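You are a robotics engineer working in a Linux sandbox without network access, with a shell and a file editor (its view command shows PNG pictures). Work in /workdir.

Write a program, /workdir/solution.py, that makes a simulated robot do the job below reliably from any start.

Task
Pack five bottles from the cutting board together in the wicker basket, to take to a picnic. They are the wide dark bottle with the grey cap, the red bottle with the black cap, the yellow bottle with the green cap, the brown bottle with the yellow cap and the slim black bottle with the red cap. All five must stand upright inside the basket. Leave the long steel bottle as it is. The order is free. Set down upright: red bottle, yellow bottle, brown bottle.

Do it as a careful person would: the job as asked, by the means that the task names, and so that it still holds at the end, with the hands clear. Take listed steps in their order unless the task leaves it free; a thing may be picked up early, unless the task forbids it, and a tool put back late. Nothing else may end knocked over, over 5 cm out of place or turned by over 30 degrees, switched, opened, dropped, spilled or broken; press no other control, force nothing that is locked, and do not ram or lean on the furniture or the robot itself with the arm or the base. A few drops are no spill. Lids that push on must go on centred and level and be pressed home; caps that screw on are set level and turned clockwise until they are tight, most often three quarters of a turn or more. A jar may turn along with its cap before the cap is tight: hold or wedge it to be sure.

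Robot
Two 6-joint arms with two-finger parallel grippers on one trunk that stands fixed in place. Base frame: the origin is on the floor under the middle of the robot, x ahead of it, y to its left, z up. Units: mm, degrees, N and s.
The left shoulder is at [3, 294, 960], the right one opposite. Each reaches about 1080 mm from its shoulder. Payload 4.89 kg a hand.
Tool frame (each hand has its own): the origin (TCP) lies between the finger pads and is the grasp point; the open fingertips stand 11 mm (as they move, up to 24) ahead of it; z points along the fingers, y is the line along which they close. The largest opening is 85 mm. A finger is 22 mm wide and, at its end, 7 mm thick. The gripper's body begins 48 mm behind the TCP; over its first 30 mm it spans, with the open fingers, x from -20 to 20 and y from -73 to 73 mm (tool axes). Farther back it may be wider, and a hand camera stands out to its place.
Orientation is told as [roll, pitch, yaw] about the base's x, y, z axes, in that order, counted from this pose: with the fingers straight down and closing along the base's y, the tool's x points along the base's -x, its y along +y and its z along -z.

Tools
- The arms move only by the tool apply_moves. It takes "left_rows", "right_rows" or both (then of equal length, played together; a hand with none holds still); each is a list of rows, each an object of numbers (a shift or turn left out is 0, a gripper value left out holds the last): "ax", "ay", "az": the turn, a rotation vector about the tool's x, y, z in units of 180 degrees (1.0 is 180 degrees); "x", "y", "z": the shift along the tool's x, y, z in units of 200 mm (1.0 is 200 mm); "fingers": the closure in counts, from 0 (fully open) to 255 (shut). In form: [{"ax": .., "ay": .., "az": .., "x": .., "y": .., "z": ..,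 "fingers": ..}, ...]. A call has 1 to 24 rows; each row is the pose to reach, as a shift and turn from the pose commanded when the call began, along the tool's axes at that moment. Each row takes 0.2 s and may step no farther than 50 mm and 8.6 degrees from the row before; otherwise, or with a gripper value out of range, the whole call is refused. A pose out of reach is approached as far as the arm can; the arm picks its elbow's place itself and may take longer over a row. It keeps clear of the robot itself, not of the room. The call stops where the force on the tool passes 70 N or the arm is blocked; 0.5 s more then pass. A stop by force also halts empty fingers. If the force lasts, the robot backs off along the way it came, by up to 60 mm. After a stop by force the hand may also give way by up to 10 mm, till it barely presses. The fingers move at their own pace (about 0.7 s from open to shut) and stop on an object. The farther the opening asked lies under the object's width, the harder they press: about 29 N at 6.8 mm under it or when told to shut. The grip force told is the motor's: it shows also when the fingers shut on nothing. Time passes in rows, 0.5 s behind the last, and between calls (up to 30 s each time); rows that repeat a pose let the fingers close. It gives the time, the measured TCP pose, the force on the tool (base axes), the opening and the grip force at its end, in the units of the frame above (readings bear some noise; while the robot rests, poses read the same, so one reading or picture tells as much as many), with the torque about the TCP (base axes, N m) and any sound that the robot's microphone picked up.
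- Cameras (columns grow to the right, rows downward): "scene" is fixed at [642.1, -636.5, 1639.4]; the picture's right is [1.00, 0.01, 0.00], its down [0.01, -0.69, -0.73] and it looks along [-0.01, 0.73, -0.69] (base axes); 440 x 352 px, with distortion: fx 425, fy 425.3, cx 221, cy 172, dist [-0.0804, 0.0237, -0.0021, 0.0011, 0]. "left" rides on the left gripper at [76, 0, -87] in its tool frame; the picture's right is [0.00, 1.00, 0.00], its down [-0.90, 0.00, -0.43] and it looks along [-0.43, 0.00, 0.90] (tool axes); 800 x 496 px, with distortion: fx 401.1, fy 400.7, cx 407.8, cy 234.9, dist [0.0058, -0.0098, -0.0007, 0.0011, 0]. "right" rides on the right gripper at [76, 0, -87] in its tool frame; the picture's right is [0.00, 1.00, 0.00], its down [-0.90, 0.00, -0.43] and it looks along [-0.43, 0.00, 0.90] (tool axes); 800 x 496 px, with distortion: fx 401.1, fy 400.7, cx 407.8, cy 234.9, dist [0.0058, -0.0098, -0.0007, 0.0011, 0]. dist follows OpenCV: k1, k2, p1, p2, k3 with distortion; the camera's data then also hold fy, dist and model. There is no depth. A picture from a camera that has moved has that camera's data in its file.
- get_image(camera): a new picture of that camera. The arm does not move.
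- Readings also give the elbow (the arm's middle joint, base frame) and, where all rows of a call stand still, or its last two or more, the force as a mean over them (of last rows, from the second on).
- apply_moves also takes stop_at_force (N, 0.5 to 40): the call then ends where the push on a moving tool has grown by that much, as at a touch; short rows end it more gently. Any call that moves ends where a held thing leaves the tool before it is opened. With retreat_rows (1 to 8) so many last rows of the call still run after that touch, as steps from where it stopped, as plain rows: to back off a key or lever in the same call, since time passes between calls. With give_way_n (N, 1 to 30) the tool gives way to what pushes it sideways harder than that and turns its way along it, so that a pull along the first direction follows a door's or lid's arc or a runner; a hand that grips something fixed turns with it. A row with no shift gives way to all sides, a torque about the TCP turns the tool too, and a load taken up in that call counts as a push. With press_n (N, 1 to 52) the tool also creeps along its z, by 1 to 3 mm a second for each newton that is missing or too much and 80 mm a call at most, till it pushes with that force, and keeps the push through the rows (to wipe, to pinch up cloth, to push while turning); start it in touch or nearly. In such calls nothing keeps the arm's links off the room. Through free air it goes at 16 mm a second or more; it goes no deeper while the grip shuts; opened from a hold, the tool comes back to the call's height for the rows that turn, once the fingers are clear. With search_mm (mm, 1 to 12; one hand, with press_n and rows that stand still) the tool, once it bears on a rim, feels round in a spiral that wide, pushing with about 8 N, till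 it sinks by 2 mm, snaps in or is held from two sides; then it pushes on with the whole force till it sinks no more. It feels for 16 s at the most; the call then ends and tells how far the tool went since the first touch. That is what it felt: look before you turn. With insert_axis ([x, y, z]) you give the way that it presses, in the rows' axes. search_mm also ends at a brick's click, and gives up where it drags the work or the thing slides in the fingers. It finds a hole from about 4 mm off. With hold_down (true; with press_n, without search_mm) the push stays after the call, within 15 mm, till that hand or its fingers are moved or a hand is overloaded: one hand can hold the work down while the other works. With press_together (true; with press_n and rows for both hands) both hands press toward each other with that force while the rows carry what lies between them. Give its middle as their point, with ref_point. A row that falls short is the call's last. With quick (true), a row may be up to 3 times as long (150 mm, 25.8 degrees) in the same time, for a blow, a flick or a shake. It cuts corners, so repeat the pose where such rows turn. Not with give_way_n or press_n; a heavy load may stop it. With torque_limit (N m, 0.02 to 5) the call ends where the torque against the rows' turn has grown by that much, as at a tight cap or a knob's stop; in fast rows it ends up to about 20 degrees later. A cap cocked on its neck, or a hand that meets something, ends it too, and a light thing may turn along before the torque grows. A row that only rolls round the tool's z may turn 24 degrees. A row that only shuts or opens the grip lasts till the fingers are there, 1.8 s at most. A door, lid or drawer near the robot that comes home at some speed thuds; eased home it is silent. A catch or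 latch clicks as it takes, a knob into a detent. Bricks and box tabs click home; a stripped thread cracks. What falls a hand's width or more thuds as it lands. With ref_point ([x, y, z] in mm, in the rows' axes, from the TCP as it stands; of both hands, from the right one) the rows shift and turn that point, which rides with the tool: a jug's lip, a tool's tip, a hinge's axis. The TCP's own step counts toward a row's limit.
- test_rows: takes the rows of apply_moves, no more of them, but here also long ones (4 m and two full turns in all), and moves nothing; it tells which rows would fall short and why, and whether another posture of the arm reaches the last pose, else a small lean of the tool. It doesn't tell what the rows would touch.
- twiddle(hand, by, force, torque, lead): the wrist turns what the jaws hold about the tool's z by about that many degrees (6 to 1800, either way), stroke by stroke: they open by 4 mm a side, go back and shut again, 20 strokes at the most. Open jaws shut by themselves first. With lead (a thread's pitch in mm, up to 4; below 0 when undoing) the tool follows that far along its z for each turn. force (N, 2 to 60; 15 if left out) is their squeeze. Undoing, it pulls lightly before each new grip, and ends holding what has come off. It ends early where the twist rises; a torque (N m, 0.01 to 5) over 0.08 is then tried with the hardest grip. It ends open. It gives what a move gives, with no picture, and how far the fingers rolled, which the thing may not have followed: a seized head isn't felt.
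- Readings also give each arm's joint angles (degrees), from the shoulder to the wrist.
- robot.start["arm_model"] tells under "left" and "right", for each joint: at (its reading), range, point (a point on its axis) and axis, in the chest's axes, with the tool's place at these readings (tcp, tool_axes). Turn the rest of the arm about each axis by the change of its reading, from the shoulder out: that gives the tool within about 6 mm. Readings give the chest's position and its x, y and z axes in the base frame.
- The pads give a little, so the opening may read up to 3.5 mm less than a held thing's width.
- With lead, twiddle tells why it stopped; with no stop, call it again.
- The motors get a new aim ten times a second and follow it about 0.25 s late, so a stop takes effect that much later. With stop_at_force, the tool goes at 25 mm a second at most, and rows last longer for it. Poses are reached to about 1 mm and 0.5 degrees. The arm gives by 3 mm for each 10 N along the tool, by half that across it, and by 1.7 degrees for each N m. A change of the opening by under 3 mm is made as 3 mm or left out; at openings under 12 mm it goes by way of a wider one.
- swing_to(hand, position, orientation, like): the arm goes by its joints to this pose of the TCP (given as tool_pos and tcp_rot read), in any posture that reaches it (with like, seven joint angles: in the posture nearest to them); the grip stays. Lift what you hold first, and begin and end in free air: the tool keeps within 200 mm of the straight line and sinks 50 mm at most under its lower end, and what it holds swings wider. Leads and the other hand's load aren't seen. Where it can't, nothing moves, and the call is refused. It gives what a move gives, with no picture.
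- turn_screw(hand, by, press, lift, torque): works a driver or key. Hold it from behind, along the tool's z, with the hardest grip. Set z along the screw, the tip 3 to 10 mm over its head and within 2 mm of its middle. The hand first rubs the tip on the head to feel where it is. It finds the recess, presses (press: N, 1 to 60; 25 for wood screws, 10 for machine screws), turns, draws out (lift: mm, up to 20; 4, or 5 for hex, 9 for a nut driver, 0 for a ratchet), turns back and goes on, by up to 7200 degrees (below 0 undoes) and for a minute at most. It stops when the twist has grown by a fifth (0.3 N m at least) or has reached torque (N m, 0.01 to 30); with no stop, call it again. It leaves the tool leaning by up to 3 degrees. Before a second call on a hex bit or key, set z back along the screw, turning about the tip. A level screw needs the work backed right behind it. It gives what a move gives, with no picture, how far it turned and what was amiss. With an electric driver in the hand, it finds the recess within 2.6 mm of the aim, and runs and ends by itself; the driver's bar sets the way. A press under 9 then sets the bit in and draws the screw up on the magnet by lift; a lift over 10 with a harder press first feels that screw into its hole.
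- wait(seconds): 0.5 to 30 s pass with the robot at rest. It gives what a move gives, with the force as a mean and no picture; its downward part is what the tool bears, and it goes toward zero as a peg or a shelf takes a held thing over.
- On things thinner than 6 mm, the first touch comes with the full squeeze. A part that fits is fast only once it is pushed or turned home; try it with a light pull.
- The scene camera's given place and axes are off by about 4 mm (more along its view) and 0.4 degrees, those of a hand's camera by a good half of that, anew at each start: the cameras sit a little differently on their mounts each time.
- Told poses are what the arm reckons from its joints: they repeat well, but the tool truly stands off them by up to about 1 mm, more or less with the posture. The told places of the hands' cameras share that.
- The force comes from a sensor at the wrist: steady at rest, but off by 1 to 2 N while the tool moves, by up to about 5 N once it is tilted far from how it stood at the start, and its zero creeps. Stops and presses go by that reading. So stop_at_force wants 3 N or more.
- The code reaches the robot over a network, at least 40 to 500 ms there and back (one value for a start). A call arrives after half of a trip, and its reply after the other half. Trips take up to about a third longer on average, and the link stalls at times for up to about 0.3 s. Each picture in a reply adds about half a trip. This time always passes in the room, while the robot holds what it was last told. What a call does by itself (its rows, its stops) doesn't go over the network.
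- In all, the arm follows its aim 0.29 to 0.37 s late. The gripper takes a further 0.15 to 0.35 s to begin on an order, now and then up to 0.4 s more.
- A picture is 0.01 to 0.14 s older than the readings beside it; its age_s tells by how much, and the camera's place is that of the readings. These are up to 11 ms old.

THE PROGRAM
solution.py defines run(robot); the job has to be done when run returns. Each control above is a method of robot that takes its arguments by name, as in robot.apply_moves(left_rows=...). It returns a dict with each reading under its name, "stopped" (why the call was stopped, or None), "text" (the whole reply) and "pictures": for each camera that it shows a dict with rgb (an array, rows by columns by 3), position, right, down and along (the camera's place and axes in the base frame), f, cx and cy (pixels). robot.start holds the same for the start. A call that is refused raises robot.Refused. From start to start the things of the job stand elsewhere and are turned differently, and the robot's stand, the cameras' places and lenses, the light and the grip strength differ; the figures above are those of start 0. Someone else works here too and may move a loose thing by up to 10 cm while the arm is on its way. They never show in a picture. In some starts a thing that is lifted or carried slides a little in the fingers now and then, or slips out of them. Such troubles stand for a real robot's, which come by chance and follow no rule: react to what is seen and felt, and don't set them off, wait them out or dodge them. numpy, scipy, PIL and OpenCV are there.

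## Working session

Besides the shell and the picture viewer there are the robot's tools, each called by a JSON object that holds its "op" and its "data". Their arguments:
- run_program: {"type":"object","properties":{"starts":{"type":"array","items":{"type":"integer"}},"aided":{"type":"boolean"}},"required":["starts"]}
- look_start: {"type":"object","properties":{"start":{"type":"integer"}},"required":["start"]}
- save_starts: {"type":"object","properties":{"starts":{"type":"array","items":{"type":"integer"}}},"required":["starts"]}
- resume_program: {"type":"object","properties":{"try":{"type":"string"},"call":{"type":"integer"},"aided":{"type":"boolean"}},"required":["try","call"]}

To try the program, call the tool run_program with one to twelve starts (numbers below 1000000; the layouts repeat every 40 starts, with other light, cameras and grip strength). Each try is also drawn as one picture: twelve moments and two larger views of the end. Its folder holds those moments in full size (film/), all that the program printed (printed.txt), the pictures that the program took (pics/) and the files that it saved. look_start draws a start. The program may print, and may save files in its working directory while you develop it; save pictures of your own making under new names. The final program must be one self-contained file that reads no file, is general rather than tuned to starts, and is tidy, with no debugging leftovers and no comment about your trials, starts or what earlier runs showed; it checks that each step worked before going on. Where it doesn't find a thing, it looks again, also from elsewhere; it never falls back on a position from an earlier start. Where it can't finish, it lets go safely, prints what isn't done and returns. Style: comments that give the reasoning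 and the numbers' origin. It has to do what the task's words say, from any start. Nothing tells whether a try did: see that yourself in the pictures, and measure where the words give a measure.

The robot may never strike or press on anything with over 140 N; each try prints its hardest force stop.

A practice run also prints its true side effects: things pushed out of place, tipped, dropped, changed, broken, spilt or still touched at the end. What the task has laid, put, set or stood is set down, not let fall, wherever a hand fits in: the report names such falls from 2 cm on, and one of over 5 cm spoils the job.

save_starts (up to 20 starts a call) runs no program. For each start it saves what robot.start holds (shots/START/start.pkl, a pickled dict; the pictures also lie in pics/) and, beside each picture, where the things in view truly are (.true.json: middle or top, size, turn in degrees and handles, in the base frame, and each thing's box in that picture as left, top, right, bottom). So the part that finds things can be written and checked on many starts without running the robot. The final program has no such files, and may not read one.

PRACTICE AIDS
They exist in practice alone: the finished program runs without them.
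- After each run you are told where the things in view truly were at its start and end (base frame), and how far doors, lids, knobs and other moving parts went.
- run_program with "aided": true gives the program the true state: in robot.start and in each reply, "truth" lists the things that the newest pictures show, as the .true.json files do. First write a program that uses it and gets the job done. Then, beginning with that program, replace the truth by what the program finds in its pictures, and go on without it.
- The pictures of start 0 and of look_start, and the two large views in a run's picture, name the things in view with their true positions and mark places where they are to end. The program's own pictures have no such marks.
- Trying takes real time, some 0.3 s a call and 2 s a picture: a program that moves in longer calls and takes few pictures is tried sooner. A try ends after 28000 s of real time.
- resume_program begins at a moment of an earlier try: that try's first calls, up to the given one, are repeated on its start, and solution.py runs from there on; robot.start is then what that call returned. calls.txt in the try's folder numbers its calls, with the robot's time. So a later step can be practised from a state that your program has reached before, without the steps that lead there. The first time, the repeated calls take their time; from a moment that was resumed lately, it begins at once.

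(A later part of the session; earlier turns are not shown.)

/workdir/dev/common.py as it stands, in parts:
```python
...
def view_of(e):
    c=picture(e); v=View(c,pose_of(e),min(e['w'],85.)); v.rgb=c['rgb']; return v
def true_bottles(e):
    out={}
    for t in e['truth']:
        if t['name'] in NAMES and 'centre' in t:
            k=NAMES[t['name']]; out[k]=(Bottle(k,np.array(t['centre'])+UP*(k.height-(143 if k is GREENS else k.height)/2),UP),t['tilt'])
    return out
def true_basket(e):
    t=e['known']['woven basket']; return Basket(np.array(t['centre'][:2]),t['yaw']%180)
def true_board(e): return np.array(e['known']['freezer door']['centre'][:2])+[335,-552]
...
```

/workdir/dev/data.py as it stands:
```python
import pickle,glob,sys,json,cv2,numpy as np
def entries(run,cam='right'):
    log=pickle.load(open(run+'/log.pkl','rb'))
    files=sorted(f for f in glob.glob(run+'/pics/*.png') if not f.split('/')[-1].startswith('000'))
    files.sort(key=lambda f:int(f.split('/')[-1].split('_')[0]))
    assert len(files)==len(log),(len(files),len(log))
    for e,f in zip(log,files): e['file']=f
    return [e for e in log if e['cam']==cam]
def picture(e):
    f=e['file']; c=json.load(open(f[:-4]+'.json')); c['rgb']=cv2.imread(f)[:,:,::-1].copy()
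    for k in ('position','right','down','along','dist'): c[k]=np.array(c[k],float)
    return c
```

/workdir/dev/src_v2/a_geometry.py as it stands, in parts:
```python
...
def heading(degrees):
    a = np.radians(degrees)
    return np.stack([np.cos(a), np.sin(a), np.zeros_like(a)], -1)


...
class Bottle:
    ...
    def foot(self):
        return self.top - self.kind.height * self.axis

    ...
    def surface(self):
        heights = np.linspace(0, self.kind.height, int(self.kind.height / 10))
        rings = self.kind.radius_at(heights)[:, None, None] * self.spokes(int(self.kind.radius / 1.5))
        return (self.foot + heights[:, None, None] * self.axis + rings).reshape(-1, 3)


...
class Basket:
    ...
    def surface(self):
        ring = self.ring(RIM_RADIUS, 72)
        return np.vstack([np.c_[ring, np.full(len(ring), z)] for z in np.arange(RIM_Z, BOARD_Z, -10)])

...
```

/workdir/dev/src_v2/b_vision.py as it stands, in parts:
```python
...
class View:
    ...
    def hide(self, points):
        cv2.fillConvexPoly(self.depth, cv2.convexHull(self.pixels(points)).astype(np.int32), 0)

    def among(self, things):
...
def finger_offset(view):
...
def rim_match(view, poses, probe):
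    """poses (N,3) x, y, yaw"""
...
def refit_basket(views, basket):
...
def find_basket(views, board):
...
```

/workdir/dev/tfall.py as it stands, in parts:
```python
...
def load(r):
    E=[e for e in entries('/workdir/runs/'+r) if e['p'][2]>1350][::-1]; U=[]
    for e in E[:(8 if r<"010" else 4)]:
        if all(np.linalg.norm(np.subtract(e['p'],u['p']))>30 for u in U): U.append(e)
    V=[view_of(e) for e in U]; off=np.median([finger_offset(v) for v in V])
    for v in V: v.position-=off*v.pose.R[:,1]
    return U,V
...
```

```bash
cd /workdir; cat dev/spy.py dev/ed.py; ls; ls tries 2>/dev/null | tail -30
```

```text
# ---------------- development wrapper: logs calls and the truth, the job itself never sees the truth
import pickle,time,traceback
NAMES={'greens bottle':GREENS,'soy sauce bottle':SOY,'lemon juice bottle':LEMON,'sesame oil bottle':SESAME,'hot sauce bottle':HOT}
LOG=open('dev.log','w',buffering=1)
def dlog(*a): print(*a,file=LOG)
np.set_printoptions(precision=1,suppress=True,linewidth=200)
class Spy:
    def __init__(s,robot):
        s.r=robot; s.start=robot.start; s.Refused=robot.Refused; s.n=0; s.T={}; s.last=robot.start; s.log=[]; s.eat(robot.start)
    def eat(s,r):
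        tr=r.get('truth') or []
        if isinstance(tr,dict): tr=tr.get('things',sum([v if isinstance(v,list) else v.get('things',[]) for v in tr.values() if isinstance(v,(list,dict))],[]))
        for t in tr:
            if 'centre' in t:
                o=s.T.get(t['name'])
                if o and 'cap' not in t['name'] and (np.linalg.norm(np.subtract(o['centre'],t['centre']))>1.5 or o.get('tilt')!=t.get('tilt')): dlog('      truth',t['name'],o['centre'],'->',t['centre'],'tilt',t.get('tilt'),'yaw',t.get('yaw'))
                s.T[t['name']]=t
        return tr
    def __getattr__(s,k):
        f=getattr(s.r,k)
        def g(**a):
            r=f(**a); s.n+=1
            if 'right_tool_pos' in r:
                s.last=r; dlog(f"    [{s.n}] {k} t={r['clock']} p={r['right_tool_pos']} o={r['right_tcp_rot']} w={r['right_width']} F={r['right_wrist_force']} T={r['right_ft_torque']}",(r['stopped'] or '')[:110],[l for l in r['text'].split('\n') if 'sound' in l or 'heard' in l] or '')
            tr=s.eat(r)
            if k=='get_image':
                dlog(f'    [{s.n}] picture {len(s.log)}')
                s.log.append(dict(n=s.n,cam=a['camera'],truth=tr,known=dict(s.T),p=s.last['right_tool_pos'],o=s.last['right_tcp_rot'],w=s.last['right_width'])); pickle.dump(s.log,open('log.pkl','wb'))
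            return r
        return g
def true_xy(job,k):
    t=job.robot.T.get([n for n in NAMES if NAMES[n] is k][0]); return np.array(t['centre'][:2]) if t else np.zeros(2)
def true_c(job,k):
    t=job.robot.T.get([n for n in NAMES if NAMES[n] is k][0]); return np.array(t['centre']) if t else np.zeros(3)
def wrap(name,before=None,after=None):
    f=getattr(Job,name)
    def g(self,*a,**k):
        dlog('>',name,before(self,*a) if before else '')
        try: r=f(self,*a,**k)
        except Exception as e: dlog('!',name,repr(e)); raise
        if after: dlog('<',name,after(self,r))
        return r
    setattr(Job,name,g)
def angles(R): return int(round(np.degrees(np.arctan2(-R[0,1],R[1,1])))),int(round(np.degrees(np.arctan2(R[2,0],-R[2,2]))))
def bask_err(j):
    t=j.robot.T.get('woven basket'); return (j.basket.middle-t['centre'][:2],round((j.basket.yaw-t['yaw']+90)%180-90,1)) if t else None
wrap('survey',after=lambda j,r:f"views {len(j.views)} off {np.median(j.offsets):.2f} board {j.board} basket err {bask_err(j)} "+' '.join(f'{k.name.split()[0]}{b.middle-true_c(j,k)}'+(f' lean {b.lean:.0f} axis {b.axis*100}' if b.fallen else '') for k,b in j.bottles.items()))
wrap('choose_step',after=lambda j,s:s and f'{s.bottle.kind.name} cost {s.cost:.3f} pick {angles(s.pick.axes)} drop {angles(s.drop.axes)} at {s.places[s.bottle.kind]}')
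wrap('pick',after=lambda j,r:f'err {(j.hand.pose.carry(j.held).middle-true_c(j,j.held.kind))@j.hand.pose.R} w {j.hand.width}')
wrap('choose_rescue',after=lambda j,s:s and f'{s.bottle.kind.name} cost {s.cost:.2f} depth {s.pick.depth:.0f}/{s.pick.ahead} slant {angles(s.pick.axes)[1]} target {s.target.middle} {s.target.axis*100}')
_sa=Job.sight_again
def sight_again(j,v,b,reach):
    r=_sa(j,v,b,reach)
    if b.fallen: dlog('      refit',b.kind.name,r and (r.middle-true_c(j,b.kind),round(r.lean),r.axis*100))
    return r
Job.sight_again=sight_again
wrap('lower',before=lambda j,g:f'aim {g.carry(j.held).foot} local {j.basket.local(g.carry(j.held).foot)} basket err {bask_err(j)} held err {j.hand.pose.carry(j.held).top[:2]-true_xy(j,j.held.kind)}',after=lambda j,r:f'{r} foot {j.hand.pose.carry(j.held).foot}')
wrap('put_back')
_rb=refit_basket
def refit_basket(v,b):
    r=_rb(v,b); dlog(f'      rim score {r[1]:.2f} seen {r[2]:.2f}'); return r
_s=confirm
def confirm(v,b,o=(),reach=12):
    r=_s(v,b,o,reach); f=sight(v,b,reach); dlog(f'      confirm {b.kind.name} {bool(r) if r is not None else None} cap {f.cap:.2f} body {f.body:.2f} seen {f.seen:.2f} dist {np.linalg.norm(v.position-b.top):.0f}'); return r
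_run=run
def run(robot):
    try: _run(Spy(robot))
    except Exception: print(traceback.format_exc()[-900:])
_ch=Job.check_hold
def check_hold(j):
    b=j.held and j.hand.pose.carry(j.held)
    try: _ch(j)
    except Setback: print(f'  slip call {j.robot.n} h {b.lowest-BOARD_Z:.0f} depth {j.basket.depth_inside(b.middle):.0f} r {b.kind.radius}'); raise
Job.check_hold=check_hold
_gr=Job.get_ready
def get_ready(j):
    _gr(j)
    if j.robot.start["clock"]>1: j.set_down=set(KINDS)-set(LOOSE); j.setbacks.append("resumed")
LOOSE=[]
Job.get_ready=get_ready
A,B,C,D,E=[f'/workdir/src/{x}.py' for x in ('a_geometry','b_vision','c_plan','d_hand','e_job')]
def sub(f,a,b,n=1):
    s=open(f).read(); assert s.count(a)>=1,(f,a); open(f,'w').write(s.replace(a,b) if n==0 else s.replace(a,b,n))
def between(f,a,z,b):
    s=open(f).read(); i=s.index(a); j=s.index(z,i) if z else len(s); open(f,'w').write(s[:i]+b+s[j:])
dev
pics
runs
shots
solution.py
src
start0
```

```bash
cd /workdir; ls runs | tail -30; for s in 92 95; do echo == $s; cat runs/017_start$s/printed.txt; grep -n -B14 -A3 "slipped" runs/017_start$s/dev.log | cut -c1-260 | head -70; done
```

```text
009_start48
009_start49
010_start50
010_start51
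010_start52
010_start53
010_start54
010_start55
010_start56
010_start57
010_start58
010_start59
010_start80
010_start81
011_start56
012_start56
013_start56
014_start80
015_start59
016_start53
017_start121
017_start90
017_start91
017_start92
017_start93
017_start94
017_start95
017_start96
017_start97
017_start98
== 92
  slip call 38 h 102 depth -61 r 37.0
Looking again: the wide dark bottle slipped out of the fingers.
All five bottles stand in the basket.
== 95
  slip call 38 h 121 depth -62 r 37.0
Looking again: the wide dark bottle slipped out of the fingers.
  slip call 54 h 64 depth -61 r 37.0
Looking again: the wide dark bottle slipped out of the fingers.
All five bottles stand in the basket.
```

```bash
cd /workdir; for s in 92 95; do echo == $s; ls runs/017_start$s; grep -n -B16 -A3 "slipped" runs/017_start$s/dev.log | cut -c1-240 | head -64; done
```

```text
== 92
calls.txt
dev.log
film
film.png
log.pkl
pics
printed.txt
solution.py
== 95
calls.txt
dev.log
film
film.png
log.pkl
pics
printed.txt
solution.py
```

```bash
cd /workdir; for s in 92 95; do echo == $s; grep -n -E "\[(3[0-9]|5[0-5])\]|^[<>!]|truth" runs/017_start$s/dev.log | cut -c1-260 | head -60; done
```

```text
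== 92
4:> survey 
17:< survey views 4 off 0.25 board [852. -60.] basket err (array([-1. , -0.4]), np.float64(0.0)) wide[ 0.5 -1.3  2. ] slim[-1.   0.3  1. ] yellow[-1.8  1.3  0. ] brown[-0.1  1.6  0. ] red[-1.4  0.8  0. ]
18:> choose_rescue 
19:< choose_rescue None
20:> choose_step 
21:< choose_step red bottle cost 2.121 pick (-120, 30) drop (-150, 30) at [-4.9 37.7]
22:> pick 
32:< pick err [-1.8 -0.  -1.1] w 31.3
34:      truth hot sauce bottle [695.0, 10.0, 1009.0] -> [695.0, 10.0, 1041.0] tilt 0 yaw -90.0
36:      truth hot sauce bottle [695.0, 10.0, 1041.0] -> [750.0, -1.0, 1042.0] tilt 0 yaw -120.0
38:      truth hot sauce bottle [750.0, -1.0, 1042.0] -> [750.0, -1.0, 1131.0] tilt 0 yaw -120.0
40:      truth hot sauce bottle [750.0, -1.0, 1131.0] -> [694.0, -145.0, 1131.0] tilt 0 yaw -120.0
43:> lower aim [ 692.5 -143.5  939.1] local [-5.1 37.7] basket err (array([0.2, 1.9]), np.float64(0.5)) held err [-2.5 -1. ]
45:      truth hot sauce bottle [694.0, -145.0, 1131.0] -> [695.0, -142.0, 1131.0] tilt 0 yaw -120.0
47:      truth hot sauce bottle [695.0, -142.0, 1131.0] -> [695.0, -143.0, 1037.0] tilt 0 yaw -120.0
49:      truth hot sauce bottle [695.0, -143.0, 1037.0] -> [695.0, -142.0, 1014.0] tilt 0 yaw -120.0
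50:< lower True foot [ 692.4 -143.3  939.1]
53:> survey 
62:< survey views 1 off 0.25 board [852. -60.] basket err (array([-0.7, -0.2]), np.float64(0.0)) wide[ 0.5 -1.3  2. ] slim[-1.   0.6  1. ] yellow[-2.   1.3  0. ] brown[-0.4  1.   0. ] red[-2.4 -0.5  0. ]
63:> choose_rescue 
64:< choose_rescue None
65:> choose_step 
66:< choose_step wide dark bottle cost 2.175 pick (-130, 20) drop (-140, 20) at [ 26.6 -23.1]
67:> pick 
68:    [30] apply_moves t=99.7 p=[869.0, -218.0, 1149.6] o=[-0.3, 20.2, -130.0] w=85.3 F=[0.2, 0.2, 0.4] T=[-0.05, 0.04, -0.04]  
69:    [31] picture 9
71:    [32] apply_moves t=103.8 p=[883.1, -202.2, 1081.0] o=[0.0, 19.9, -129.9] w=85.3 F=[0.3, 0.4, 0.2] T=[-0.07, 0.05, -0.02]  
72:    [33] picture 10
74:    [34] apply_moves t=105.2 p=[882.0, -201.1, 1082.0] o=[0.0, 19.9, -129.9] w=85.3 F=[0.4, 0.4, 0.0] T=[-0.07, 0.07, -0.02]  
75:    [35] apply_moves t=107.1 p=[882.0, -201.3, 1082.1] o=[-0.1, 19.9, -130.0] w=58.8 F=[0.4, 0.2, 0.0] T=[-0.03, 0.12, -0.03]  
76:< pick err [ 1.2 -0.7 -1.7] w 58.8
77:    [36] apply_moves t=109.3 p=[881.4, -201.2, 1113.3] o=[0.0, 19.9, -130.0] w=58.8 F=[0.1, 0.2, -2.0] T=[-0.04, 0.04, -0.05]  
78:      truth greens bottle [884.0, -200.0, 1005.0] -> [883.0, -200.0, 1036.0] tilt 0 yaw 6.0
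79:    [37] apply_moves t=112.2 p=[856.5, -117.2, 1114.2] o=[0.2, 20.0, -139.9] w=58.8 F=[0.7, -0.2, -1.7] T=[0.01, 0.12, 0.0]  
80:      truth greens bottle [883.0, -200.0, 1036.0] -> [859.0, -116.0, 1037.0] tilt 0 yaw -4.0
81:    [38] apply_moves t=114.4 p=[855.0, -117.8, 1184.1] o=[0.0, 20.3, -140.1] w=16.4 F=[0.6, 0.4, -0.1] T=[-0.06, 0.11, -0.03] stopped in row 8 (right hand): the held thing left the tool; the commanded pose is now the measured one 
82:      truth greens bottle [859.0, -116.0, 1037.0] -> [862.0, -120.0, 1005.0] tilt 0 yaw -7.0
83:    [39] apply_moves t=116.5 p=[854.8, -117.8, 1228.7] o=[0.1, 20.3, -140.1] w=0.0 F=[0.6, 0.3, 0.0] T=[-0.05, 0.1, -0.04]  
84:> survey 
102:< survey views 4 off 0.30 board [852. -60.] basket err (array([-0.2, -0.9]), np.float64(-0.2)) wide[ 0.9 -0.8  2. ] slim[-0.8  0.3  1. ] yellow[-1.4  1.   0. ] brown[0.2 0.7 0. ] red[-1.5 -0.5  0. ]
103:> choose_rescue 
104:< choose_rescue None
105:> choose_step 
106:< choose_step wide dark bottle cost 2.235 pick (-130, 30) drop (-150, 30) at [ 27.5 -23.2]
107:> pick 
112:    [50] apply_moves t=145.6 p=[858.4, -123.1, 1080.6] o=[-0.4, 29.9, -130.3] w=84.8 F=[0.2, 1.1, 0.6] T=[-0.19, 0.06, -0.06]  
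113:    [51] picture 16
115:    [52] apply_moves t=147.1 p=[857.3, -122.3, 1080.8] o=[0.5, 29.8, -129.4] w=84.8 F=[0.4, 0.7, 0.8] T=[-0.16, 0.1, -0.04]  
116:    [53] apply_moves t=149.2 p=[857.4, -122.4, 1081.0] o=[0.4, 29.8, -129.4] w=58.8 F=[0.7, 0.6, 0.7] T=[-0.15, 0.13, -0.04]  
117:      truth greens bottle [862.0, -120.0, 1005.0] -> [862.0, -120.0, 1006.0] tilt 1 yaw -7.0
118:< pick err [-0.3 -2.  -1.3] w 58.8
119:    [54] apply_moves t=152.0 p=[856.8, -122.1, 1113.2] o=[0.0, 30.2, -150.2] w=58.8 F=[0.4, 0.2, -2.0] T=[-0.05, 0.1, -0.07]  
120:      truth greens bottle [862.0, -120.0, 1006.0] -> [862.0, -120.0, 1038.0] tilt 0 yaw -27.0
121:    [55] apply_moves t=154.9 p=[857.0, -122.2, 1202.3] o=[0.0, 30.2, -150.2] w=58.8 F=[0.2, 0.3, -2.0] T=[-0.05, 0.09, -0.06]  
122:      truth greens bottle [862.0, -120.0, 1038.0] -> [862.0, -120.0, 1127.0] tilt 0 yaw -27.0
124:      truth greens bottle [862.0, -120.0, 1127.0] -> [754.0, -114.0, 1127.0] tilt 0 yaw -27.0
128:> lower aim [ 749.8 -111.3  939.3] local [ 28.1 -23.2] basket err (array([-4.1,  1.3]), np.float64(-1.5)) held err [-1.4 -0.4]
130:      truth greens bottle [754.0, -114.0, 1127.0] -> [752.0, -112.0, 1127.0] tilt 0 yaw -27.0
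132:      truth greens bottle [752.0, -112.0, 1127.0] -> [752.0, -113.0, 1033.0] tilt 0 yaw -27.0
134:      truth greens bottle [752.0, -113.0, 1033.0] -> [752.0, -113.0, 1011.0] tilt 0 yaw -27.0
== 95
4:> survey 
17:< survey views 4 off 0.15 board [812.  -8.] basket err (array([1., 1.]), np.float64(0.0)) wide[0.3 1.  2. ] slim[0.2 0.7 0. ] yellow[-0.2  0.7  0. ] brown[0.1 1.1 0. ] red[0.  0.2 0. ]
18:> choose_rescue 
19:< choose_rescue None
20:> choose_step 
21:< choose_step brown bottle cost 2.088 pick (-120, 20) drop (-140, 20) at [-2.9 35.7]
22:> pick 
33:< pick err [ 0.3 -0.5  0.1] w 31.2
35:      truth sesame oil bottle [735.0, 135.0, 1009.0] -> [736.0, 135.0, 1040.0] tilt 0 yaw -90.0
37:      truth sesame oil bottle [736.0, 135.0, 1040.0] -> [778.0, 27.0, 1041.0] tilt 1 yaw -110.0
39:      truth sesame oil bottle [778.0, 27.0, 1041.0] -> [777.0, 27.0, 1130.0] tilt 1 yaw -110.0
41:      truth sesame oil bottle [777.0, 27.0, 1130.0] -> [645.0, -92.0, 1131.0] tilt 0 yaw -110.0
44:> lower aim [645.1 -91.7 939.2] local [-2.3 35.6] basket err (array([0.7, 0.6]), np.float64(0.0)) held err [0.2 0.3]
47:      truth sesame oil bottle [645.0, -93.0, 1131.0] -> [645.0, -93.0, 1036.0] tilt 0 yaw -110.0
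49:      truth sesame oil bottle [645.0, -93.0, 1036.0] -> [644.0, -92.0, 1015.0] tilt 0 yaw -110.0
50:< lower True foot [644.6 -91.2 939.9]
52:      truth sesame oil bottle [644.0, -92.0, 1015.0] -> [645.0, -91.0, 1014.0] tilt 0 yaw -110.0
54:> survey 
63:< survey views 1 off 0.15 board [812.  -8.] basket err (array([1. , 1.3]), np.float64(0.0)) wide[-0.9  0.7  2. ] slim[-0.4  0.4  0. ] yellow[0.1 1.  0. ] brown[-0.8  0.   0. ] red[0.6 0.8 0. ]
64:> choose_rescue 
65:< choose_rescue None
66:> choose_step 
67:< choose_step wide dark bottle cost 1.929 pick (-130, 30) drop (-140, 30) at [ 32.9 -22.6]
68:> pick 
69:    [30] apply_moves t=108.5 p=[820.5, 30.7, 1149.3] o=[0.3, 30.1, -130.1] w=85.2 F=[1.6, -0.6, 1.8] T=[-0.04, 0.26, 0.08]  
70:    [31] picture 9
72:    [32] apply_moves t=113.1 p=[839.8, 54.8, 1081.0] o=[-0.2, 29.8, -130.3] w=85.2 F=[0.7, -1.0, 1.3] T=[0.05, 0.12, 0.06]  
73:    [33] picture 10
75:    [34] apply_moves t=115.1 p=[839.0, 53.9, 1081.7] o=[0.3, 30.2, -129.5] w=85.2 F=[1.2, -0.7, 1.5] T=[-0.02, 0.2, 0.08]  
76:    [35] apply_moves t=117.5 p=[839.1, 53.8, 1081.7] o=[0.3, 30.2, -129.6] w=58.4 F=[1.5, -0.9, 4.0] T=[0.02, 0.19, 0.07]  
77:< pick err [ 1.3 -0.2 -1.6] w 58.4
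78:    [36] apply_moves t=119.9 p=[839.2, 54.1, 1112.8] o=[0.3, 30.1, -129.5] w=58.4 F=[0.6, -0.5, -1.2] T=[-0.01, 0.1, 0.03]  
79:      truth greens bottle [842.0, 57.0, 1005.0] -> [842.0, 57.0, 1036.0] tilt 0 yaw -159.0
80:    [37] apply_moves t=123.3 p=[742.2, 59.0, 1114.8] o=[-0.5, 30.0, -140.3] w=58.4 F=[1.9, -0.4, -0.5] T=[-0.06, 0.3, 0.09]  
81:      truth greens bottle [842.0, 57.0, 1036.0] -> [745.0, 62.0, 1038.0] tilt 1 yaw -169.0
82:    [38] apply_moves t=125.9 p=[741.9, 59.5, 1203.0] o=[0.3, 30.1, -139.9] w=44.0 F=[1.4, -0.6, 1.1] T=[0.01, 0.23, 0.04] stopped in row 11 (right hand): the held thing left the tool; the commanded pose is now the measured one ['heard: thud']
83:      truth greens bottle [745.0, 62.0, 1038.0] -> [749.0, 59.0, 1006.0] tilt 2 yaw -165.0
84:      truth steel bottle [959.0, -43.0, 967.0] -> [958.0, -44.0, 968.0] tilt 90 yaw -1.0
85:    [39] apply_moves t=128.7 p=[741.8, 59.5, 1263.0] o=[0.3, 30.1, -139.9] w=0.0 F=[1.8, -0.2, 1.7] T=[-0.07, 0.3, 0.04]  
86:      truth greens bottle [749.0, 59.0, 1006.0] -> [748.0, 60.0, 1005.0] tilt 0 yaw -165.0
87:> survey 
105:< survey views 4 off 0.05 board [812.  -8.] basket err (array([1., 1.]), np.float64(0.0)) wide[-0.8  0.4  2. ] slim[-0.4  0.4  0. ] yellow[0.4 1.3 0. ] brown[-0.5  0.   0. ] red[0.6 1.1 0. ]
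106:> choose_rescue 
107:< choose_rescue None
108:> choose_step 
109:< choose_step wide dark bottle cost 1.954 pick (-130, 20) drop (-130, 20) at [ 33.4 -22.6]
110:> pick 
115:    [50] apply_moves t=159.0 p=[745.4, 57.1, 1081.3] o=[0.2, 19.4, -129.9] w=85.2 F=[0.7, -0.6, 1.0] T=[0.03, 0.09, 0.03]  
116:    [51] picture 16
118:    [52] apply_moves t=160.9 p=[745.5, 58.0, 1081.6] o=[-0.4, 20.2, -130.1] w=85.2 F=[0.8, -0.4, 1.0] T=[0.01, 0.12, 0.03]  
119:    [53] apply_moves t=163.3 p=[745.5, 57.9, 1081.7] o=[-0.4, 20.2, -130.1] w=59.2 F=[1.0, -0.5, 0.9] T=[0.0, 0.14, 0.02]  
120:< pick err [ 0.5 -0.6 -0.9] w 59.2
121:    [54] apply_moves t=165.8 p=[745.6, 58.0, 1145.3] o=[-0.3, 20.1, -130.1] w=36.0 F=[1.0, -0.5, 0.2] T=[0.05, 0.16, 0.03] stopped in row 8 (right hand): the held thing left the tool; the commanded pose is now the measured one 
122:      truth greens bottle [748.0, 60.0, 1006.0] -> [750.0, 60.0, 1005.0] tilt 0 yaw -164.0
123:    [55] apply_moves t=168.6 p=[745.6, 57.8, 1205.3] o=[-0.3, 20.1, -130.1] w=0.0 F=[0.9, -0.6, 0.9] T=[0.02, 0.15, 0.01]  
124:> survey 
142:< survey views 4 off 0.05 board [812.  -8.] basket err (array([0.7, 1.3]), np.float64(0.0)) wide[-1.9 -1.8  2. ] slim[-0.4  0.7  0. ] yellow[-0.2  0.7  0. ] brown[-0.8  0.   0. ] red[0.6 0.5 0. ]
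143:> choose_rescue 
144:< choose_rescue None
145:> choose_step 
```

```bash
cd /workdir; grep -h "slipped out" runs/00[4-9]_*/printed.txt runs/017_*/printed.txt | sort | uniq -c; grep -H "slip call" runs/00*/printed.txt runs/017_*/printed.txt | cut -c1-120; ls runs | sed 's/_.*//' | uniq -c
```

```text
      3 Looking again: the wide dark bottle slipped out of the fingers.
      1 Trying again: the brown bottle slipped out of the fingers.
      1 Trying again: the red bottle slipped out of the fingers.
      2 Trying again: the slim black bottle slipped out of the fingers.
      3 Trying again: the wide dark bottle slipped out of the fingers.
      4 Trying again: the yellow bottle slipped out of the fingers.
runs/009_start44/printed.txt:  slip call 52 h 32 depth -129 r 24.0
runs/009_start45/printed.txt:  slip call 32 h 32 depth -66 r 22.0
runs/009_start49/printed.txt:  slip call 32 h 32 depth -101 r 37.0
runs/017_start92/printed.txt:  slip call 38 h 102 depth -61 r 37.0
runs/017_start95/printed.txt:  slip call 38 h 121 depth -62 r 37.0
runs/017_start95/printed.txt:  slip call 54 h 64 depth -61 r 37.0
      1 002
      1 003
     12 004
      4 005
      8 006
      1 007
      1 008
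     10 009
     12 010
      1 011
      1 012
      1 013
      1 014
      1 015
      1 016
     10 017
```

```bash
cd /workdir; cat runs/00[2-9]_*/printed.txt runs/017_*/printed.txt | sed 's/call [0-9]*.*//' | sort | uniq -c | sort -rn | head -30; grep -H -E "no longer|not where|moved" runs/*/printed.txt | head
```

```text
     30 Trying again: the brown bottle was not between the fingers.
     29 Trying again: no bottle can be taken and packed without touching something.
     26 All five bottles stand in the basket.
     18 dict_keys(['stopped', 'text', 'taken', 'truth', 'pictures']) taken
     16 right_width: 85.3
     16 left_width: 85.3
     16 Trying again: there is no free way.
     15 left_tcp_rot: [0.0, 0.0, 0.0]
     15 left_joint angles: [-3.4, -31.4, 0.0, 95.9, 64.5, 90.0, -3.4]
     14 left_elbow: [-161.0, 399.9, 1323.1]
     12 chest position: [0.1, -0.0, 960.0]
     11 Trying again: the slim black bottle is no longer where it was.
     11    goal z 1085.9282032302756
     10    goal z 1115.9282032302756
      9 right_gripper_force: 0.0
      9 left_gripper_force: 0.1
      9 LOST
      8 left_tool_pos: [300.0, 299.9, 1249.7]
      8    goal z 1080.9282032302756
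      7 right_gripper_force: 0.1
      7    goal z 1086.8784620240976
      7    goal z 1076.5175409662872
      6 left_gripper_force: 0.0
      6   slip 
      5    goal z 1075.9282032302756
      4 Trying again: the yellow bottle slipped out of the fingers.
      3 right joints allow a turn about the tool's z of: [20.0, -330.0]
      3 right joints allow a turn about the tool's z of: [20.0, -320.0]
      3 right joints allow a turn about the tool's z of: [10.0, -330.0]
      3 Trying again: the wide dark bottle slipped out of the fingers.
runs/005_start11/printed.txt:Trying again: the brown bottle is no longer where it was.
runs/006_start17/printed.txt:Trying again: the slim black bottle is no longer where it was.
runs/006_start17/printed.txt:Trying again: the slim black bottle is no longer where it was.
runs/006_start17/printed.txt:Trying again: the slim black bottle is no longer where it was.
runs/006_start17/printed.txt:Trying again: the slim black bottle is no longer where it was.
runs/006_start17/printed.txt:Trying again: the slim black bottle is no longer where it was.
runs/006_start17/printed.txt:Trying again: the slim black bottle is no longer where it was.
runs/006_start17/printed.txt:Trying again: the slim black bottle is no longer where it was.
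runs/006_start17/printed.txt:Trying again: the slim black bottle is no longer where it was.
runs/006_start17/printed.txt:Trying again: the slim black bottle is no longer where it was.
```

```bash
cd /workdir; ls dev; sed -n 1,60p dev/tfall2.py; ls runs/017_start90/pics | head
```

```text
R3.npy
S.pkl
aided.py
build.sh
cache_006_start14.pkl
cache_006_start16.pkl
cache_006_start17.pkl
cache_010_start51.pkl
cache_010_start53.pkl
cache_010_start55.pkl
cache_010_start56.pkl
cache_010_start57.pkl
cache_010_start58.pkl
cache_010_start59.pkl
cache_010_start80.pkl
cache_010_start81.pkl
cache_012_start56.pkl
cache_015_start59.pkl
cam.py
common.py
conf.py
data.py
dropper.py
ed.py
exp1.py
kin.py
last_solution.py
list.py
m0.png
m1.png
m2.png
mont.py
o.png
o2.png
spy.py
src_v1
src_v2
stats.py
t1.py
t2.py
t3.py
t4.py
t5.py
t6.py
t7.py
t8.py
t9.py
tfall.py
tfall2.py
tplan.py
tr2.py
tr3.py
tr4.py
tr5.py
tr6.py
tr7.py
tr8.py
trescue.py
trescue2.py
import sys,time; sys.path.insert(0,'/workdir/dev')
from tfall import *
def do(r):
    E,V=load(r); e=E[0]; board=true_board(e); basket=find_basket(V,board)[0]; T={NAMES[n]:t for n,t in e['known'].items() if n in NAMES}
    t0=time.time(); F,st=find_bottles(V,board,basket,{}); out=r+f" {len(V)}v {time.time()-t0:.0f}s steel {st.middle-e['known']['steel bottle']['centre']}"
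    for k in KINDS:
        if k not in F: out+=f' | {k.name[:3]} MISSING'; continue
        b=F[k]; er=np.linalg.norm(b.middle-T[k]['centre'])
        out+=f" | {k.name[:3]} {er:.0f}"+(f" lean {b.lean:.0f}/{T[k]['tilt']}" if b.lean+T[k]['tilt']>0 else '')
    return out
if __name__=='__main__':
    with Pool(2) as p:
        for o in p.imap(do,sys.argv[1:] or CASES+[f'009_start{i}' for i in range(40,50)]): print(o,flush=True)
000_left.json
000_left.png
000_right.json
000_right.png
000_scene.json
000_scene.png
004_right.json
004_right.png
006_right.json
006_right.png
```

```bash
cd /workdir; cat > dev/tmoved.py <<'E'
import re,glob,numpy as np
for f in sorted(glob.glob('runs/0*/dev.log')):
    w=85; last=''
    for l in open(f):
        m=re.search(r' w=([\d.]+) ',l)
        if m: pw=w; w=float(m[1]); last=l
        m=re.search(r'truth (.*?) \[(.*?)\] -> \[(.*?)\] tilt (\S+)',l)
        if m:
            a,b=[np.array(eval(x)) for x in (m[2],m[3])]
            d=np.linalg.norm((a-b)[:2])
            if d>8 and abs(a[2]-b[2])<2 and (a[2]<1030 and (w>70 or 'bottle' not in m[1] or 'steel' in m[1])): print(f,l.strip()[:120],w)
E
python dev/tmoved.py | head -30
```

```text
runs/007_start16/dev.log truth woven basket [680.0, -90.0, 984.0] -> [694.0, -86.0, 984.0] tilt 0 yaw -87.0 55.2
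runs/007_start16/dev.log truth woven basket [694.0, -86.0, 984.0] -> [750.0, -67.0, 984.0] tilt 0 yaw -89.0 55.2
```

```bash
cd /workdir; cat dev/tfall.py | head -40; cat dev/common.py | head -30
```

```text
import sys,time; sys.path.insert(0,'/workdir/dev')
from common import *
from multiprocessing import Pool
np.set_printoptions(precision=0,suppress=True,linewidth=200)
CASES=[f'010_start{s}' for s in (50,51,52,53,54,55,56,57,58,59,80,81)]+['006_start16','006_start14','006_start17']
def load(r):
    E=[e for e in entries('/workdir/runs/'+r) if e['p'][2]>1350][::-1]; U=[]
    for e in E[:(8 if r<"010" else 4)]:
        if all(np.linalg.norm(np.subtract(e['p'],u['p']))>30 for u in U): U.append(e)
    V=[view_of(e) for e in U]; off=np.median([finger_offset(v) for v in V])
    for v in V: v.position-=off*v.pose.R[:,1]
    return U,V
def do(r):
    E,V=load(r); e=E[0]; board=true_board(e); basket=find_basket(V,board)[0]; out=r+f' {len(V)} views'; T={NAMES[n]:t for n,t in e['known'].items() if n in NAMES}
    up={k:b for k in KINDS if (b:=find_standing(V,k,board,basket))}
    t0=time.time(); st,s=find_steel(V,board,basket,up.values()); out+=f" steel {s:.2f} {st.middle-e['known']['steel bottle']['centre']} {st.axis*100} {time.time()-t0:.1f}s"
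    for k in KINDS:
        O=[o for o in up.values() if o.kind is not k]+[st]; sS=0
        if k in up: sS=pose_match([v.among([basket,*O]) for v in V],k,up[k].top[None],UP[None],0)[0]
        if k in up and T[k]['tilt']<3: out+=f' | {k.name[:3]} {sS:.2f}'; 
        if k in up and T[k]['tilt']<3 and sS>0.7 and k is not GREENS: continue
        b,s=find_any_way_up(V,k,board,basket,O)
        az=np.degrees(np.arctan2(b.axis[1],b.axis[0]))
        out+=f"\n   {k.name:18s} stand {sS:.2f} s {s:.2f} err {b.middle-T[k]['centre']} lean {b.lean:.0f}/{T[k]['tilt']} az {az:.0f} daz {(az-T[k]['yaw'])%180-90:.0f} low {b.lowest-934:.0f}"
    return out
if __name__=='__main__':
    with Pool(2) as p:
        for o in p.imap(do,CASES): print(o,flush=True)
import sys; sys.path.insert(0,'/workdir/dev')
from data import *; from mont import mont
for f in ('a_geometry','b_vision'): exec(open(f'/workdir/src/{f}.py').read())
NAMES={'greens bottle':GREENS,'soy sauce bottle':SOY,'lemon juice bottle':LEMON,'sesame oil bottle':SESAME,'hot sauce bottle':HOT}
RUNS=['/workdir/runs/003_start0']+[f'/workdir/runs/004_start{i}' for i in range(1,13)]
def pose_of(e): return Pose(np.array(e['p']),Rotation.from_euler('xyz',e['o'],degrees=True).as_matrix()@FINGERS_DOWN)
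def view_of(e):
    c=picture(e); v=View(c,pose_of(e),min(e['w'],85.)); v.rgb=c['rgb']; return v
def true_bottles(e):
    out={}
    for t in e['truth']:
        if t['name'] in NAMES and 'centre' in t:
            k=NAMES[t['name']]; out[k]=(Bottle(k,np.array(t['centre'])+UP*(k.height-(143 if k is GREENS else k.height)/2),UP),t['tilt'])
    return out
def true_basket(e):
    t=e['known']['woven basket']; return Basket(np.array(t['centre'][:2]),t['yaw']%180)
def true_board(e): return np.array(e['known']['freezer door']['centre'][:2])+[335,-552]
def draw(v,im,pts,col=(0,255,255),r=1):
    for p in v.pixels(np.reshape(pts,(-1,3))): cv2.circle(im,(int(round(p[0]*16)),int(round(p[1]*16))),r*16,col,-1,cv2.LINE_AA,4)
```

```bash
cd /workdir; cat > dev/tbmove.py <<'E'
import sys,time; sys.path.insert(0,'/workdir/dev')
from common import *
from multiprocessing import Pool
np.set_printoptions(precision=2,suppress=True,linewidth=200)
def do(r):
    out=[]; rng=np.random.default_rng(1)
    for e in entries('/workdir/runs/'+r):
        if e['p'][2]>1300 or 'woven basket' not in e['known']: continue
        if e['w']<33 or 57<e['w']<60: what='carry'
        elif e['p'][2]>1135: what='hover'
        else: what='grasp'
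        if what=='carry': continue
        v=view_of(e); v.position-=finger_offset(v)*v.pose.R[:,1]
        e2=dict(e,truth=list(e['known'].values())); B=[b for b,_ in true_bottles(e2).values()]
        v=v.among(B); b=true_basket(e)
        _,s,seen=refit_basket([v],b)
        wb=Basket(b.middle+rng.uniform(25,100)*heading(rng.uniform(0,360))[:2],b.yaw)
        _,ws,wseen=refit_basket([v],wb)
        out.append((what,s,seen,ws,wseen))
    return out
if __name__=='__main__':
    with Pool(2) as p: R=sum(p.map(do,[f'017_start{s}' for s in (90,91,92,93,94,95,96,97,98,121)]),[])
    for what in ('hover','grasp'):
        A=np.array([r[1:] for r in R if r[0]==what]); print(what,len(A))
        for lo,hi in ((0,.1),(.1,.2),(.2,.35),(.35,.6),(.6,1.1)):
            m=(A[:,1]>=lo)&(A[:,1]<hi); w=(A[:,3]>=lo)&(A[:,3]<hi)
            print(f'  seen {lo}-{hi}: true',np.sort(A[m,0])[:8],m.sum(),' wrong',np.sort(A[w,2])[::-1][:8],w.sum())
E
OMP_NUM_THREADS=1 python dev/tbmove.py
```

```text
hover 53
  seen 0-0.1: true [0. 0. 0. 0. 0. 0. 0. 0.] 28  wrong [0.79 0.57 0.46 0.44 0.34 0.25 0.24 0.24] 30
  seen 0.1-0.2: true [0.59 0.68 0.68 0.69 0.7  0.76] 6  wrong [0.16 0.11 0.11 0.08] 4
  seen 0.2-0.35: true [0.33 0.46 0.71 0.72 0.73 0.74] 6  wrong [0.26 0.13 0.12 0.11 0.11 0.08 0.08 0.07] 11
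  seen 0.35-0.6: true [0.54 0.57 0.57 0.6  0.6  0.61 0.62 0.62] 12  wrong [0.16 0.13 0.1  0.08 0.07] 5
  seen 0.6-1.1: true [0.62] 1  wrong [0.18 0.05 0.04] 3
grasp 53
  seen 0-0.1: true [0. 0. 0. 0. 0. 0. 0. 0.] 41  wrong [0.41 0.33 0.25 0.18 0.16 0.13 0.09 0.07] 45
  seen 0.1-0.2: true [0.53 0.55 0.57 0.58 0.65 0.7  0.7  0.74] 10  wrong [0.31 0.2  0.18 0.11] 4
  seen 0.2-0.35: true [0.47] 1  wrong [0.11 0.09 0.05] 3
  seen 0.35-0.6: true [0.62] 1  wrong [0.22] 1
  seen 0.6-1.1: true [] 0  wrong [] 0
```

```bash
cd /workdir; cat > dev/tbmove2.py <<'E'
import sys,time; sys.path.insert(0,'/workdir/dev')
from common import *
from multiprocessing import Pool
np.set_printoptions(precision=2,suppress=True,linewidth=200)
def do(r):
    out=[]; rng=np.random.default_rng(1)
    for e in entries('/workdir/runs/'+r):
        if e['p'][2]>1300 or 'woven basket' not in e['known']: continue
        if not(e['w']<33 or 57<e['w']<60): continue
        v=view_of(e); v.position-=finger_offset(v)*v.pose.R[:,1]
        e2=dict(e,truth=list(e['known'].values())); B=[b for b,_ in true_bottles(e2).values()]
        h=max(B,key=lambda b:b.foot[2]); v.hide(h.surface()); B.remove(h)
        b=true_basket(e); b0=Basket(b.middle+rng.normal(size=2),b.yaw+0.2*rng.normal()); row=[]
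        for vv in (v,v.among(B)):
            f,s,seen=refit_basket([vv],b0)
            row+=[np.linalg.norm(f.middle-b.middle),abs(f.yaw-b.yaw),s,seen]
        wb=Basket(b.middle+rng.uniform(25,100)*heading(rng.uniform(0,360))[:2],b.yaw)
        out.append(row+list(refit_basket([vv],wb)[1:]))
    return out
if __name__=='__main__':
    with Pool(2) as p: R=np.array(sum(p.map(do,[f'017_start{s}' for s in (90,91,92,93,94,95,96,97,98,121)]),[]))
    print(len(R)); print(np.percentile(R,[0,5,50,95,100],axis=0))
E
OMP_NUM_THREADS=1 python dev/tbmove2.py
```

```text
50
[[0.28 0.03 0.   0.   0.24 0.01 0.   0.   0.02 0.17]
 [0.32 0.06 0.38 0.13 0.32 0.03 0.43 0.13 0.03 0.42]
 [1.58 0.24 0.55 0.58 1.54 0.24 0.57 0.53 0.07 0.62]
 [5.52 1.08 0.63 0.73 4.54 1.47 0.63 0.69 0.23 0.75]
 [7.4  5.26 0.69 0.76 8.61 5.26 0.69 0.74 0.33 0.78]]
```

```bash
cd /workdir; cat >> dev/tbmove2.py <<'E'
    print(R[np.argsort(-R[:,0]-3*R[:,1])[:14]])
E
OMP_NUM_THREADS=1 python dev/tbmove2.py | tail -14; grep -h "^> lower" runs/017_*/dev.log | sed 's/.*basket err (array(\[\(.*\)\]), np.float64(\(.*\))) held.*/\1, \2/' | python -c "
import sys,numpy as np
A=np.array([eval(l) for l in sys.stdin]); d=np.hypot(A[:,0],A[:,1]); print(len(A)); print(A[np.argsort(-d-2*abs(A[:,2]))[:12]])"
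```

```text
[[3.34 5.26 0.55 0.17 3.34 5.26 0.55 0.17 0.06 0.48]
 [7.4  2.6  0.69 0.1  7.4  2.6  0.69 0.1  0.11 0.47]
 [7.39 0.65 0.22 0.03 8.61 0.16 0.07 0.01 0.04 0.28]
 [5.7  1.   0.58 0.28 4.5  1.46 0.61 0.26 0.13 0.6 ]
 [4.22 0.72 0.47 0.69 4.01 0.55 0.59 0.44 0.09 0.49]
 [2.73 1.15 0.63 0.46 2.73 1.15 0.63 0.46 0.05 0.67]
 [5.29 0.26 0.37 0.76 4.57 0.61 0.45 0.6  0.33 0.48]
 [3.36 0.75 0.39 0.71 3.36 0.85 0.48 0.57 0.2  0.71]
 [4.09 0.11 0.56 0.53 4.09 0.11 0.56 0.53 0.03 0.77]
 [1.72 0.75 0.47 0.62 1.54 1.48 0.53 0.53 0.08 0.63]
 [3.07 0.28 0.62 0.6  3.07 0.28 0.62 0.6  0.04 0.61]
 [1.58 0.72 0.55 0.46 1.72 0.3  0.63 0.37 0.08 0.17]
 [3.1  0.19 0.41 0.53 2.8  0.01 0.47 0.46 0.08 0.5 ]
 [1.94 0.55 0.51 0.48 1.34 1.11 0.55 0.42 0.22 0.62]]
50
[[ -3.5 -10.    2.5]
 [ -4.7   5.3  -0.5]
 [ -4.1   1.3  -1.5]
 [  1.5   5.2   0.3]
 [ -1.8   3.8  -0.6]
 [  0.2   3.3   0.8]
 [  0.5   2.    1.4]
 [  2.5   0.    1.1]
 [ -2.7   3.   -0.2]
 [  0.7   3.   -0.6]
 [ -3.6   0.5   0.3]
 [  2.8   1.3  -0.4]]
```

```bash
cd /workdir; grep -h "^< survey" runs/017_*/dev.log runs/009_*/dev.log | sed 's/.*basket err (array(\[\(.*\)\]), np.float64(\([^)]*\))) .*/\1, \2/' | python -c "
import sys,numpy as np
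A=np.array([eval(l) for l in sys.stdin]); d=np.hypot(A[:,0],A[:,1]); print(len(A),np.percentile(d,[50,90,100]),np.percentile(abs(A[:,2]),[50,90,100])); print(A[np.argsort(-d-2*abs(A[:,2]))[:6]])"; grep -n -B3 -A12 "array(\[ -3.5, -10" runs/017_*/dev.log | cut -c1-250;  grep -n -B3 -A9 "array(\[-4.7,  5.3" runs/017_*/dev.log | cut -c1-250
```

```text
134 [1.93132079 3.52444508 6.52993109] [0.2 0.3 1.3]
[[ 3.   5.8 -0.5]
 [ 2.8  5.5 -0.5]
 [ 2.5  5.5 -0.5]
 [ 3.2  5.5 -0.3]
 [ 3.   5.5 -0.3]
 [ 1.5  6.  -0.2]]
runs/017_start90/dev.log-84-    [39] picture 11
runs/017_start90/dev.log-85-      rim score 0.71 seen 0.10
runs/017_start90/dev.log-86-      confirm yellow bottle None cap 0.00 body 0.45 seen 0.17 dist 280
runs/017_start90/dev.log:87:> lower aim [706.1   8.2 939. ] local [ 56.9 -32.1] basket err (array([ -3.5, -10. ]), np.float64(2.5)) held err [ 0.  -2.4]
runs/017_start90/dev.log-88-    [40] apply_moves t=104.9 p=[703.0, 5.3, 1231.8] o=[0.2, 29.8, -139.8] w=31.2 F=[0.2, 2.8, -2.6] T=[-0.37, 0.11, -0.18]  
runs/017_start90/dev.log-89-      truth soy sauce bottle [712.0, 18.0, 1145.0] -> [706.0, 9.0, 1145.0] tilt 0 yaw -109.0
runs/017_start90/dev.log-90-    [41] apply_moves t=109.8 p=[703.2, 6.5, 1137.6] o=[0.0, 30.1, -140.2] w=31.2 F=[-0.4, 2.3, -2.3] T=[-0.32, 0.05, -0.18]  
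runs/017_start90/dev.log-91-      truth soy sauce bottle [706.0, 9.0, 1145.0] -> [707.0, 11.0, 1051.0] tilt 0 yaw -109.0
runs/017_start90/dev.log-92-    [42] apply_moves t=114.3 p=[701.9, 5.3, 1116.2] o=[0.0, 30.4, -140.2] w=31.2 F=[-0.3, 2.9, -1.9] T=[-0.35, 0.02, -0.21] stopped in row 20 (right hand): the force on the tool changed by as much as was asked; the command
runs/017_start90/dev.log-93-      truth soy sauce bottle [707.0, 11.0, 1051.0] -> [706.0, 10.0, 1029.0] tilt 0 yaw -109.0
runs/017_start90/dev.log-94-< lower True foot [706.    8.7 939.1]
runs/017_start90/dev.log-95-    [43] apply_moves t=115.8 p=[702.3, 5.2, 1116.3] o=[-0.4, 30.1, -140.4] w=45.2 F=[0.0, 2.8, 0.9] T=[-0.38, 0.08, -0.2]  
runs/017_start90/dev.log-96-    [44] apply_moves t=118.8 p=[702.3, 6.0, 1200.8] o=[-0.4, 30.1, -140.4] w=45.6 F=[-0.1, 2.6, -0.1] T=[-0.3, 0.03, -0.19]  
runs/017_start90/dev.log-97-> survey 
runs/017_start90/dev.log-98-    [45] apply_moves t=122.0 p=[618.0, -143.8, 1390.2] o=[0.1, 46.9, -130.0] w=85.2 F=[-0.1, 3.8, 0.8] T=[-0.41, 0.12, -0.34]  
runs/017_start90/dev.log-99-    [46] picture 12
runs/017_start90/dev.log-185-      confirm slim black bottle None cap 0.57 body 0.90 seen 0.39 dist 224
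runs/017_start90/dev.log-186-      confirm yellow bottle None cap 0.00 body 0.90 seen 0.42 dist 274
runs/017_start90/dev.log-187-      confirm red bottle None cap 0.63 body 0.90 seen 0.06 dist 247
runs/017_start90/dev.log:188:> lower aim [697.8 -59.8 939.1] local [-24.9 -22.8] basket err (array([-4.7,  5.3]), np.float64(-0.5)) held err [ 1.2 -1.5]
runs/017_start90/dev.log-189-    [80] apply_moves t=219.7 p=[701.3, -66.2, 1199.2] o=[0.0, 60.0, -60.2] w=58.0 F=[1.5, 0.6, -0.9] T=[-0.11, 0.05, 0.11]  
runs/017_start90/dev.log-190-      truth greens bottle [701.0, -64.0, 1126.0] -> [697.0, -58.0, 1126.0] tilt 0 yaw -140.0
runs/017_start90/dev.log-191-    [81] apply_moves t=224.6 p=[701.2, -64.7, 1105.2] o=[0.1, 60.0, -59.6] w=58.0 F=[1.3, 0.9, -0.7] T=[-0.18, 0.0, 0.08]  
runs/017_start90/dev.log-192-      truth greens bottle [697.0, -58.0, 1126.0] -> [697.0, -57.0, 1032.0] tilt 0 yaw -139.0
runs/017_start90/dev.log-193-    [82] apply_moves t=229.0 p=[701.5, -64.4, 1083.8] o=[0.1, 60.1, -59.6] w=58.0 F=[0.9, 1.0, 1.5] T=[-0.1, 0.02, 0.06] stopped in row 19 (right hand): the force on the tool changed by as much as was asked; the commanded
runs/017_start90/dev.log-194-      truth greens bottle [697.0, -57.0, 1032.0] -> [697.0, -57.0, 1011.0] tilt 0 yaw -139.0
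runs/017_start90/dev.log-195-< lower True foot [698.  -58.7 939.5]
runs/017_start90/dev.log-196-    [83] apply_moves t=230.6 p=[701.4, -64.5, 1083.9] o=[0.1, 60.1, -60.1] w=73.2 F=[0.8, 1.2, 1.1] T=[-0.14, 0.03, 0.06]  
runs/017_start90/dev.log-197-    [84] apply_moves t=233.6 p=[701.6, -64.8, 1169.1] o=[0.1, 60.1, -60.1] w=73.2 F=[1.0, 0.9, 0.2] T=[-0.04, 0.1, 0.06]  
```

```bash
cd /workdir; cat > dev/tbfuse.py <<'E'
import sys,time,pickle,os; sys.path.insert(0,'/workdir/dev')
from common import *
from multiprocessing import Pool
np.set_printoptions(precision=2,suppress=True,linewidth=200)
G=np.array(list(itertools.product(np.arange(-9.0,9.1,0.75),np.arange(-9.0,9.1,0.75),np.arange(-2.4,2.5,0.3))))
def do(r):
    out=[]; offs=[]; V=[]; prev=False
    for e in entries('/workdir/runs/'+r)[1:]:
        if 'woven basket' not in e['known']: continue
        v=view_of(e); offs.append(finger_offset(v)); v.position-=np.median(offs)*v.pose.R[:,1]
        if e['p'][2]>1350:
            V=(V if prev else [])+[v]; prev=True; continue
        prev=False
        if not(20<e['w']<33 or 57<e['w']<60): continue
        e2=dict(e,truth=list(e['known'].values())); B=[b for b,_ in true_bottles(e2).values()]
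        h=max(B,key=lambda b:b.foot[2]); v.hide(h.surface()); B.remove(h)
        b=true_basket(e); b0=find_basket(V,true_board(e))[0]; p0=np.array([*b0.middle,b0.yaw])
        va=v.among(B)
        S=np.concatenate([np.array(rim_match(va,p0+g,1.3)) for g in np.array_split(G,8)],1)
        out.append((r,np.array([*(b0.middle-b.middle),(b0.yaw-b.yaw+90)%180-90]),S.astype(np.float32)))
    return out
if __name__=='__main__':
    with Pool(2) as p: R=sum(p.map(do,[f'017_start{s}' for s in (90,91,92,93,94,95,96,97,98,121)]+[f'009_start{i}' for i in range(40,50)]),[])
    pickle.dump((G,R),open('/workdir/dev/fuse.pkl','wb')); print(len(R))
E
time OMP_NUM_THREADS=1 python dev/tbfuse.py
cat > dev/tbfuse2.py <<'E'
import pickle,numpy as np
np.set_printoptions(precision=2,suppress=True,linewidth=200)
G,R=pickle.load(open('/workdir/dev/fuse.pkl','rb'))
def ev(name,f):
    E=np.array([e+G[np.argmax(f(S[0],S[1]))] for _,e,S in R]); d=np.hypot(E[:,0],E[:,1]); t=np.hypot(d,1.1*E[:,2])
    print(f'{name:28s}',np.percentile(d,[50,90,97,100]),np.percentile(abs(E[:,2]),[50,90,100]),np.percentile(t,[50,90,97,100]))
st=np.linalg.norm(G*[1,1,6],axis=1)
ev('prior',lambda s,n:-st)
ev('now',lambda s,n:s-0.001*st)
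for k in (0.002,0.005,0.01,0.02): ev(f'sum lin {k}',lambda s,n:s*n-k*st)
for k in (0.0003,0.001,0.002,0.004,0.008): ev(f'sum quad {k}',lambda s,n:s*n-k*st**2)
for k in (0.001,0.002,0.004): ev(f'fixed n quad {k}',lambda s,n:s*n[st.argmin()]-k*st**2)
E
python dev/tbfuse2.py
```

```text
99
prior                        [2.02 3.61 6.2  6.43] [0.   0.31 1.26] [2.05 3.61 6.22 6.44]
now                          [ 1.92  4.15  9.94 11.89] [0.3  1.1  2.29] [ 2.03  4.27 10.06 12.11]
sum lin 0.002                [1.82 3.92 4.97 5.79] [0.3  0.61 0.96] [1.85 3.92 5.01 5.85]
sum lin 0.005                [1.71 3.45 4.25 5.21] [0.17 0.49 0.96] [1.71 3.47 4.27 5.21]
sum lin 0.01                 [1.68 3.34 4.14 5.21] [0.14 0.48 1.26] [1.69 3.34 4.16 5.21]
sum lin 0.02                 [1.67 3.36 3.93 4.58] [0.   0.31 1.26] [1.68 3.36 3.97 4.58]
sum quad 0.0003              [1.82 3.92 4.97 5.79] [0.3  0.61 0.96] [1.89 3.92 5.01 5.85]
sum quad 0.001               [1.71 3.36 4.25 4.6 ] [0.17 0.49 1.26] [1.71 3.42 4.31 4.6 ]
sum quad 0.002               [1.68 3.45 4.06 4.6 ] [0.17 0.35 1.26] [1.69 3.45 4.06 4.6 ]
sum quad 0.004               [1.67 3.23 3.92 4.52] [0.   0.31 1.26] [1.68 3.24 3.92 4.52]
sum quad 0.008               [1.67 3.06 3.87 4.61] [0.   0.31 1.26] [1.68 3.12 3.87 4.62]
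fixed n quad 0.001           [1.8  3.52 4.44 5.21] [0.17 0.47 1.26] [1.85 3.53 4.44 5.21]
fixed n quad 0.002           [1.68 3.19 4.06 4.6 ] [0.   0.31 1.26] [1.69 3.2  4.06 4.6 ]
fixed n quad 0.004           [1.68 3.22 3.88 4.12] [0.   0.31 1.26] [1.69 3.23 3.9  4.12]
real	0m35.723s
user	1m3.113s
sys	0m1.042s
```

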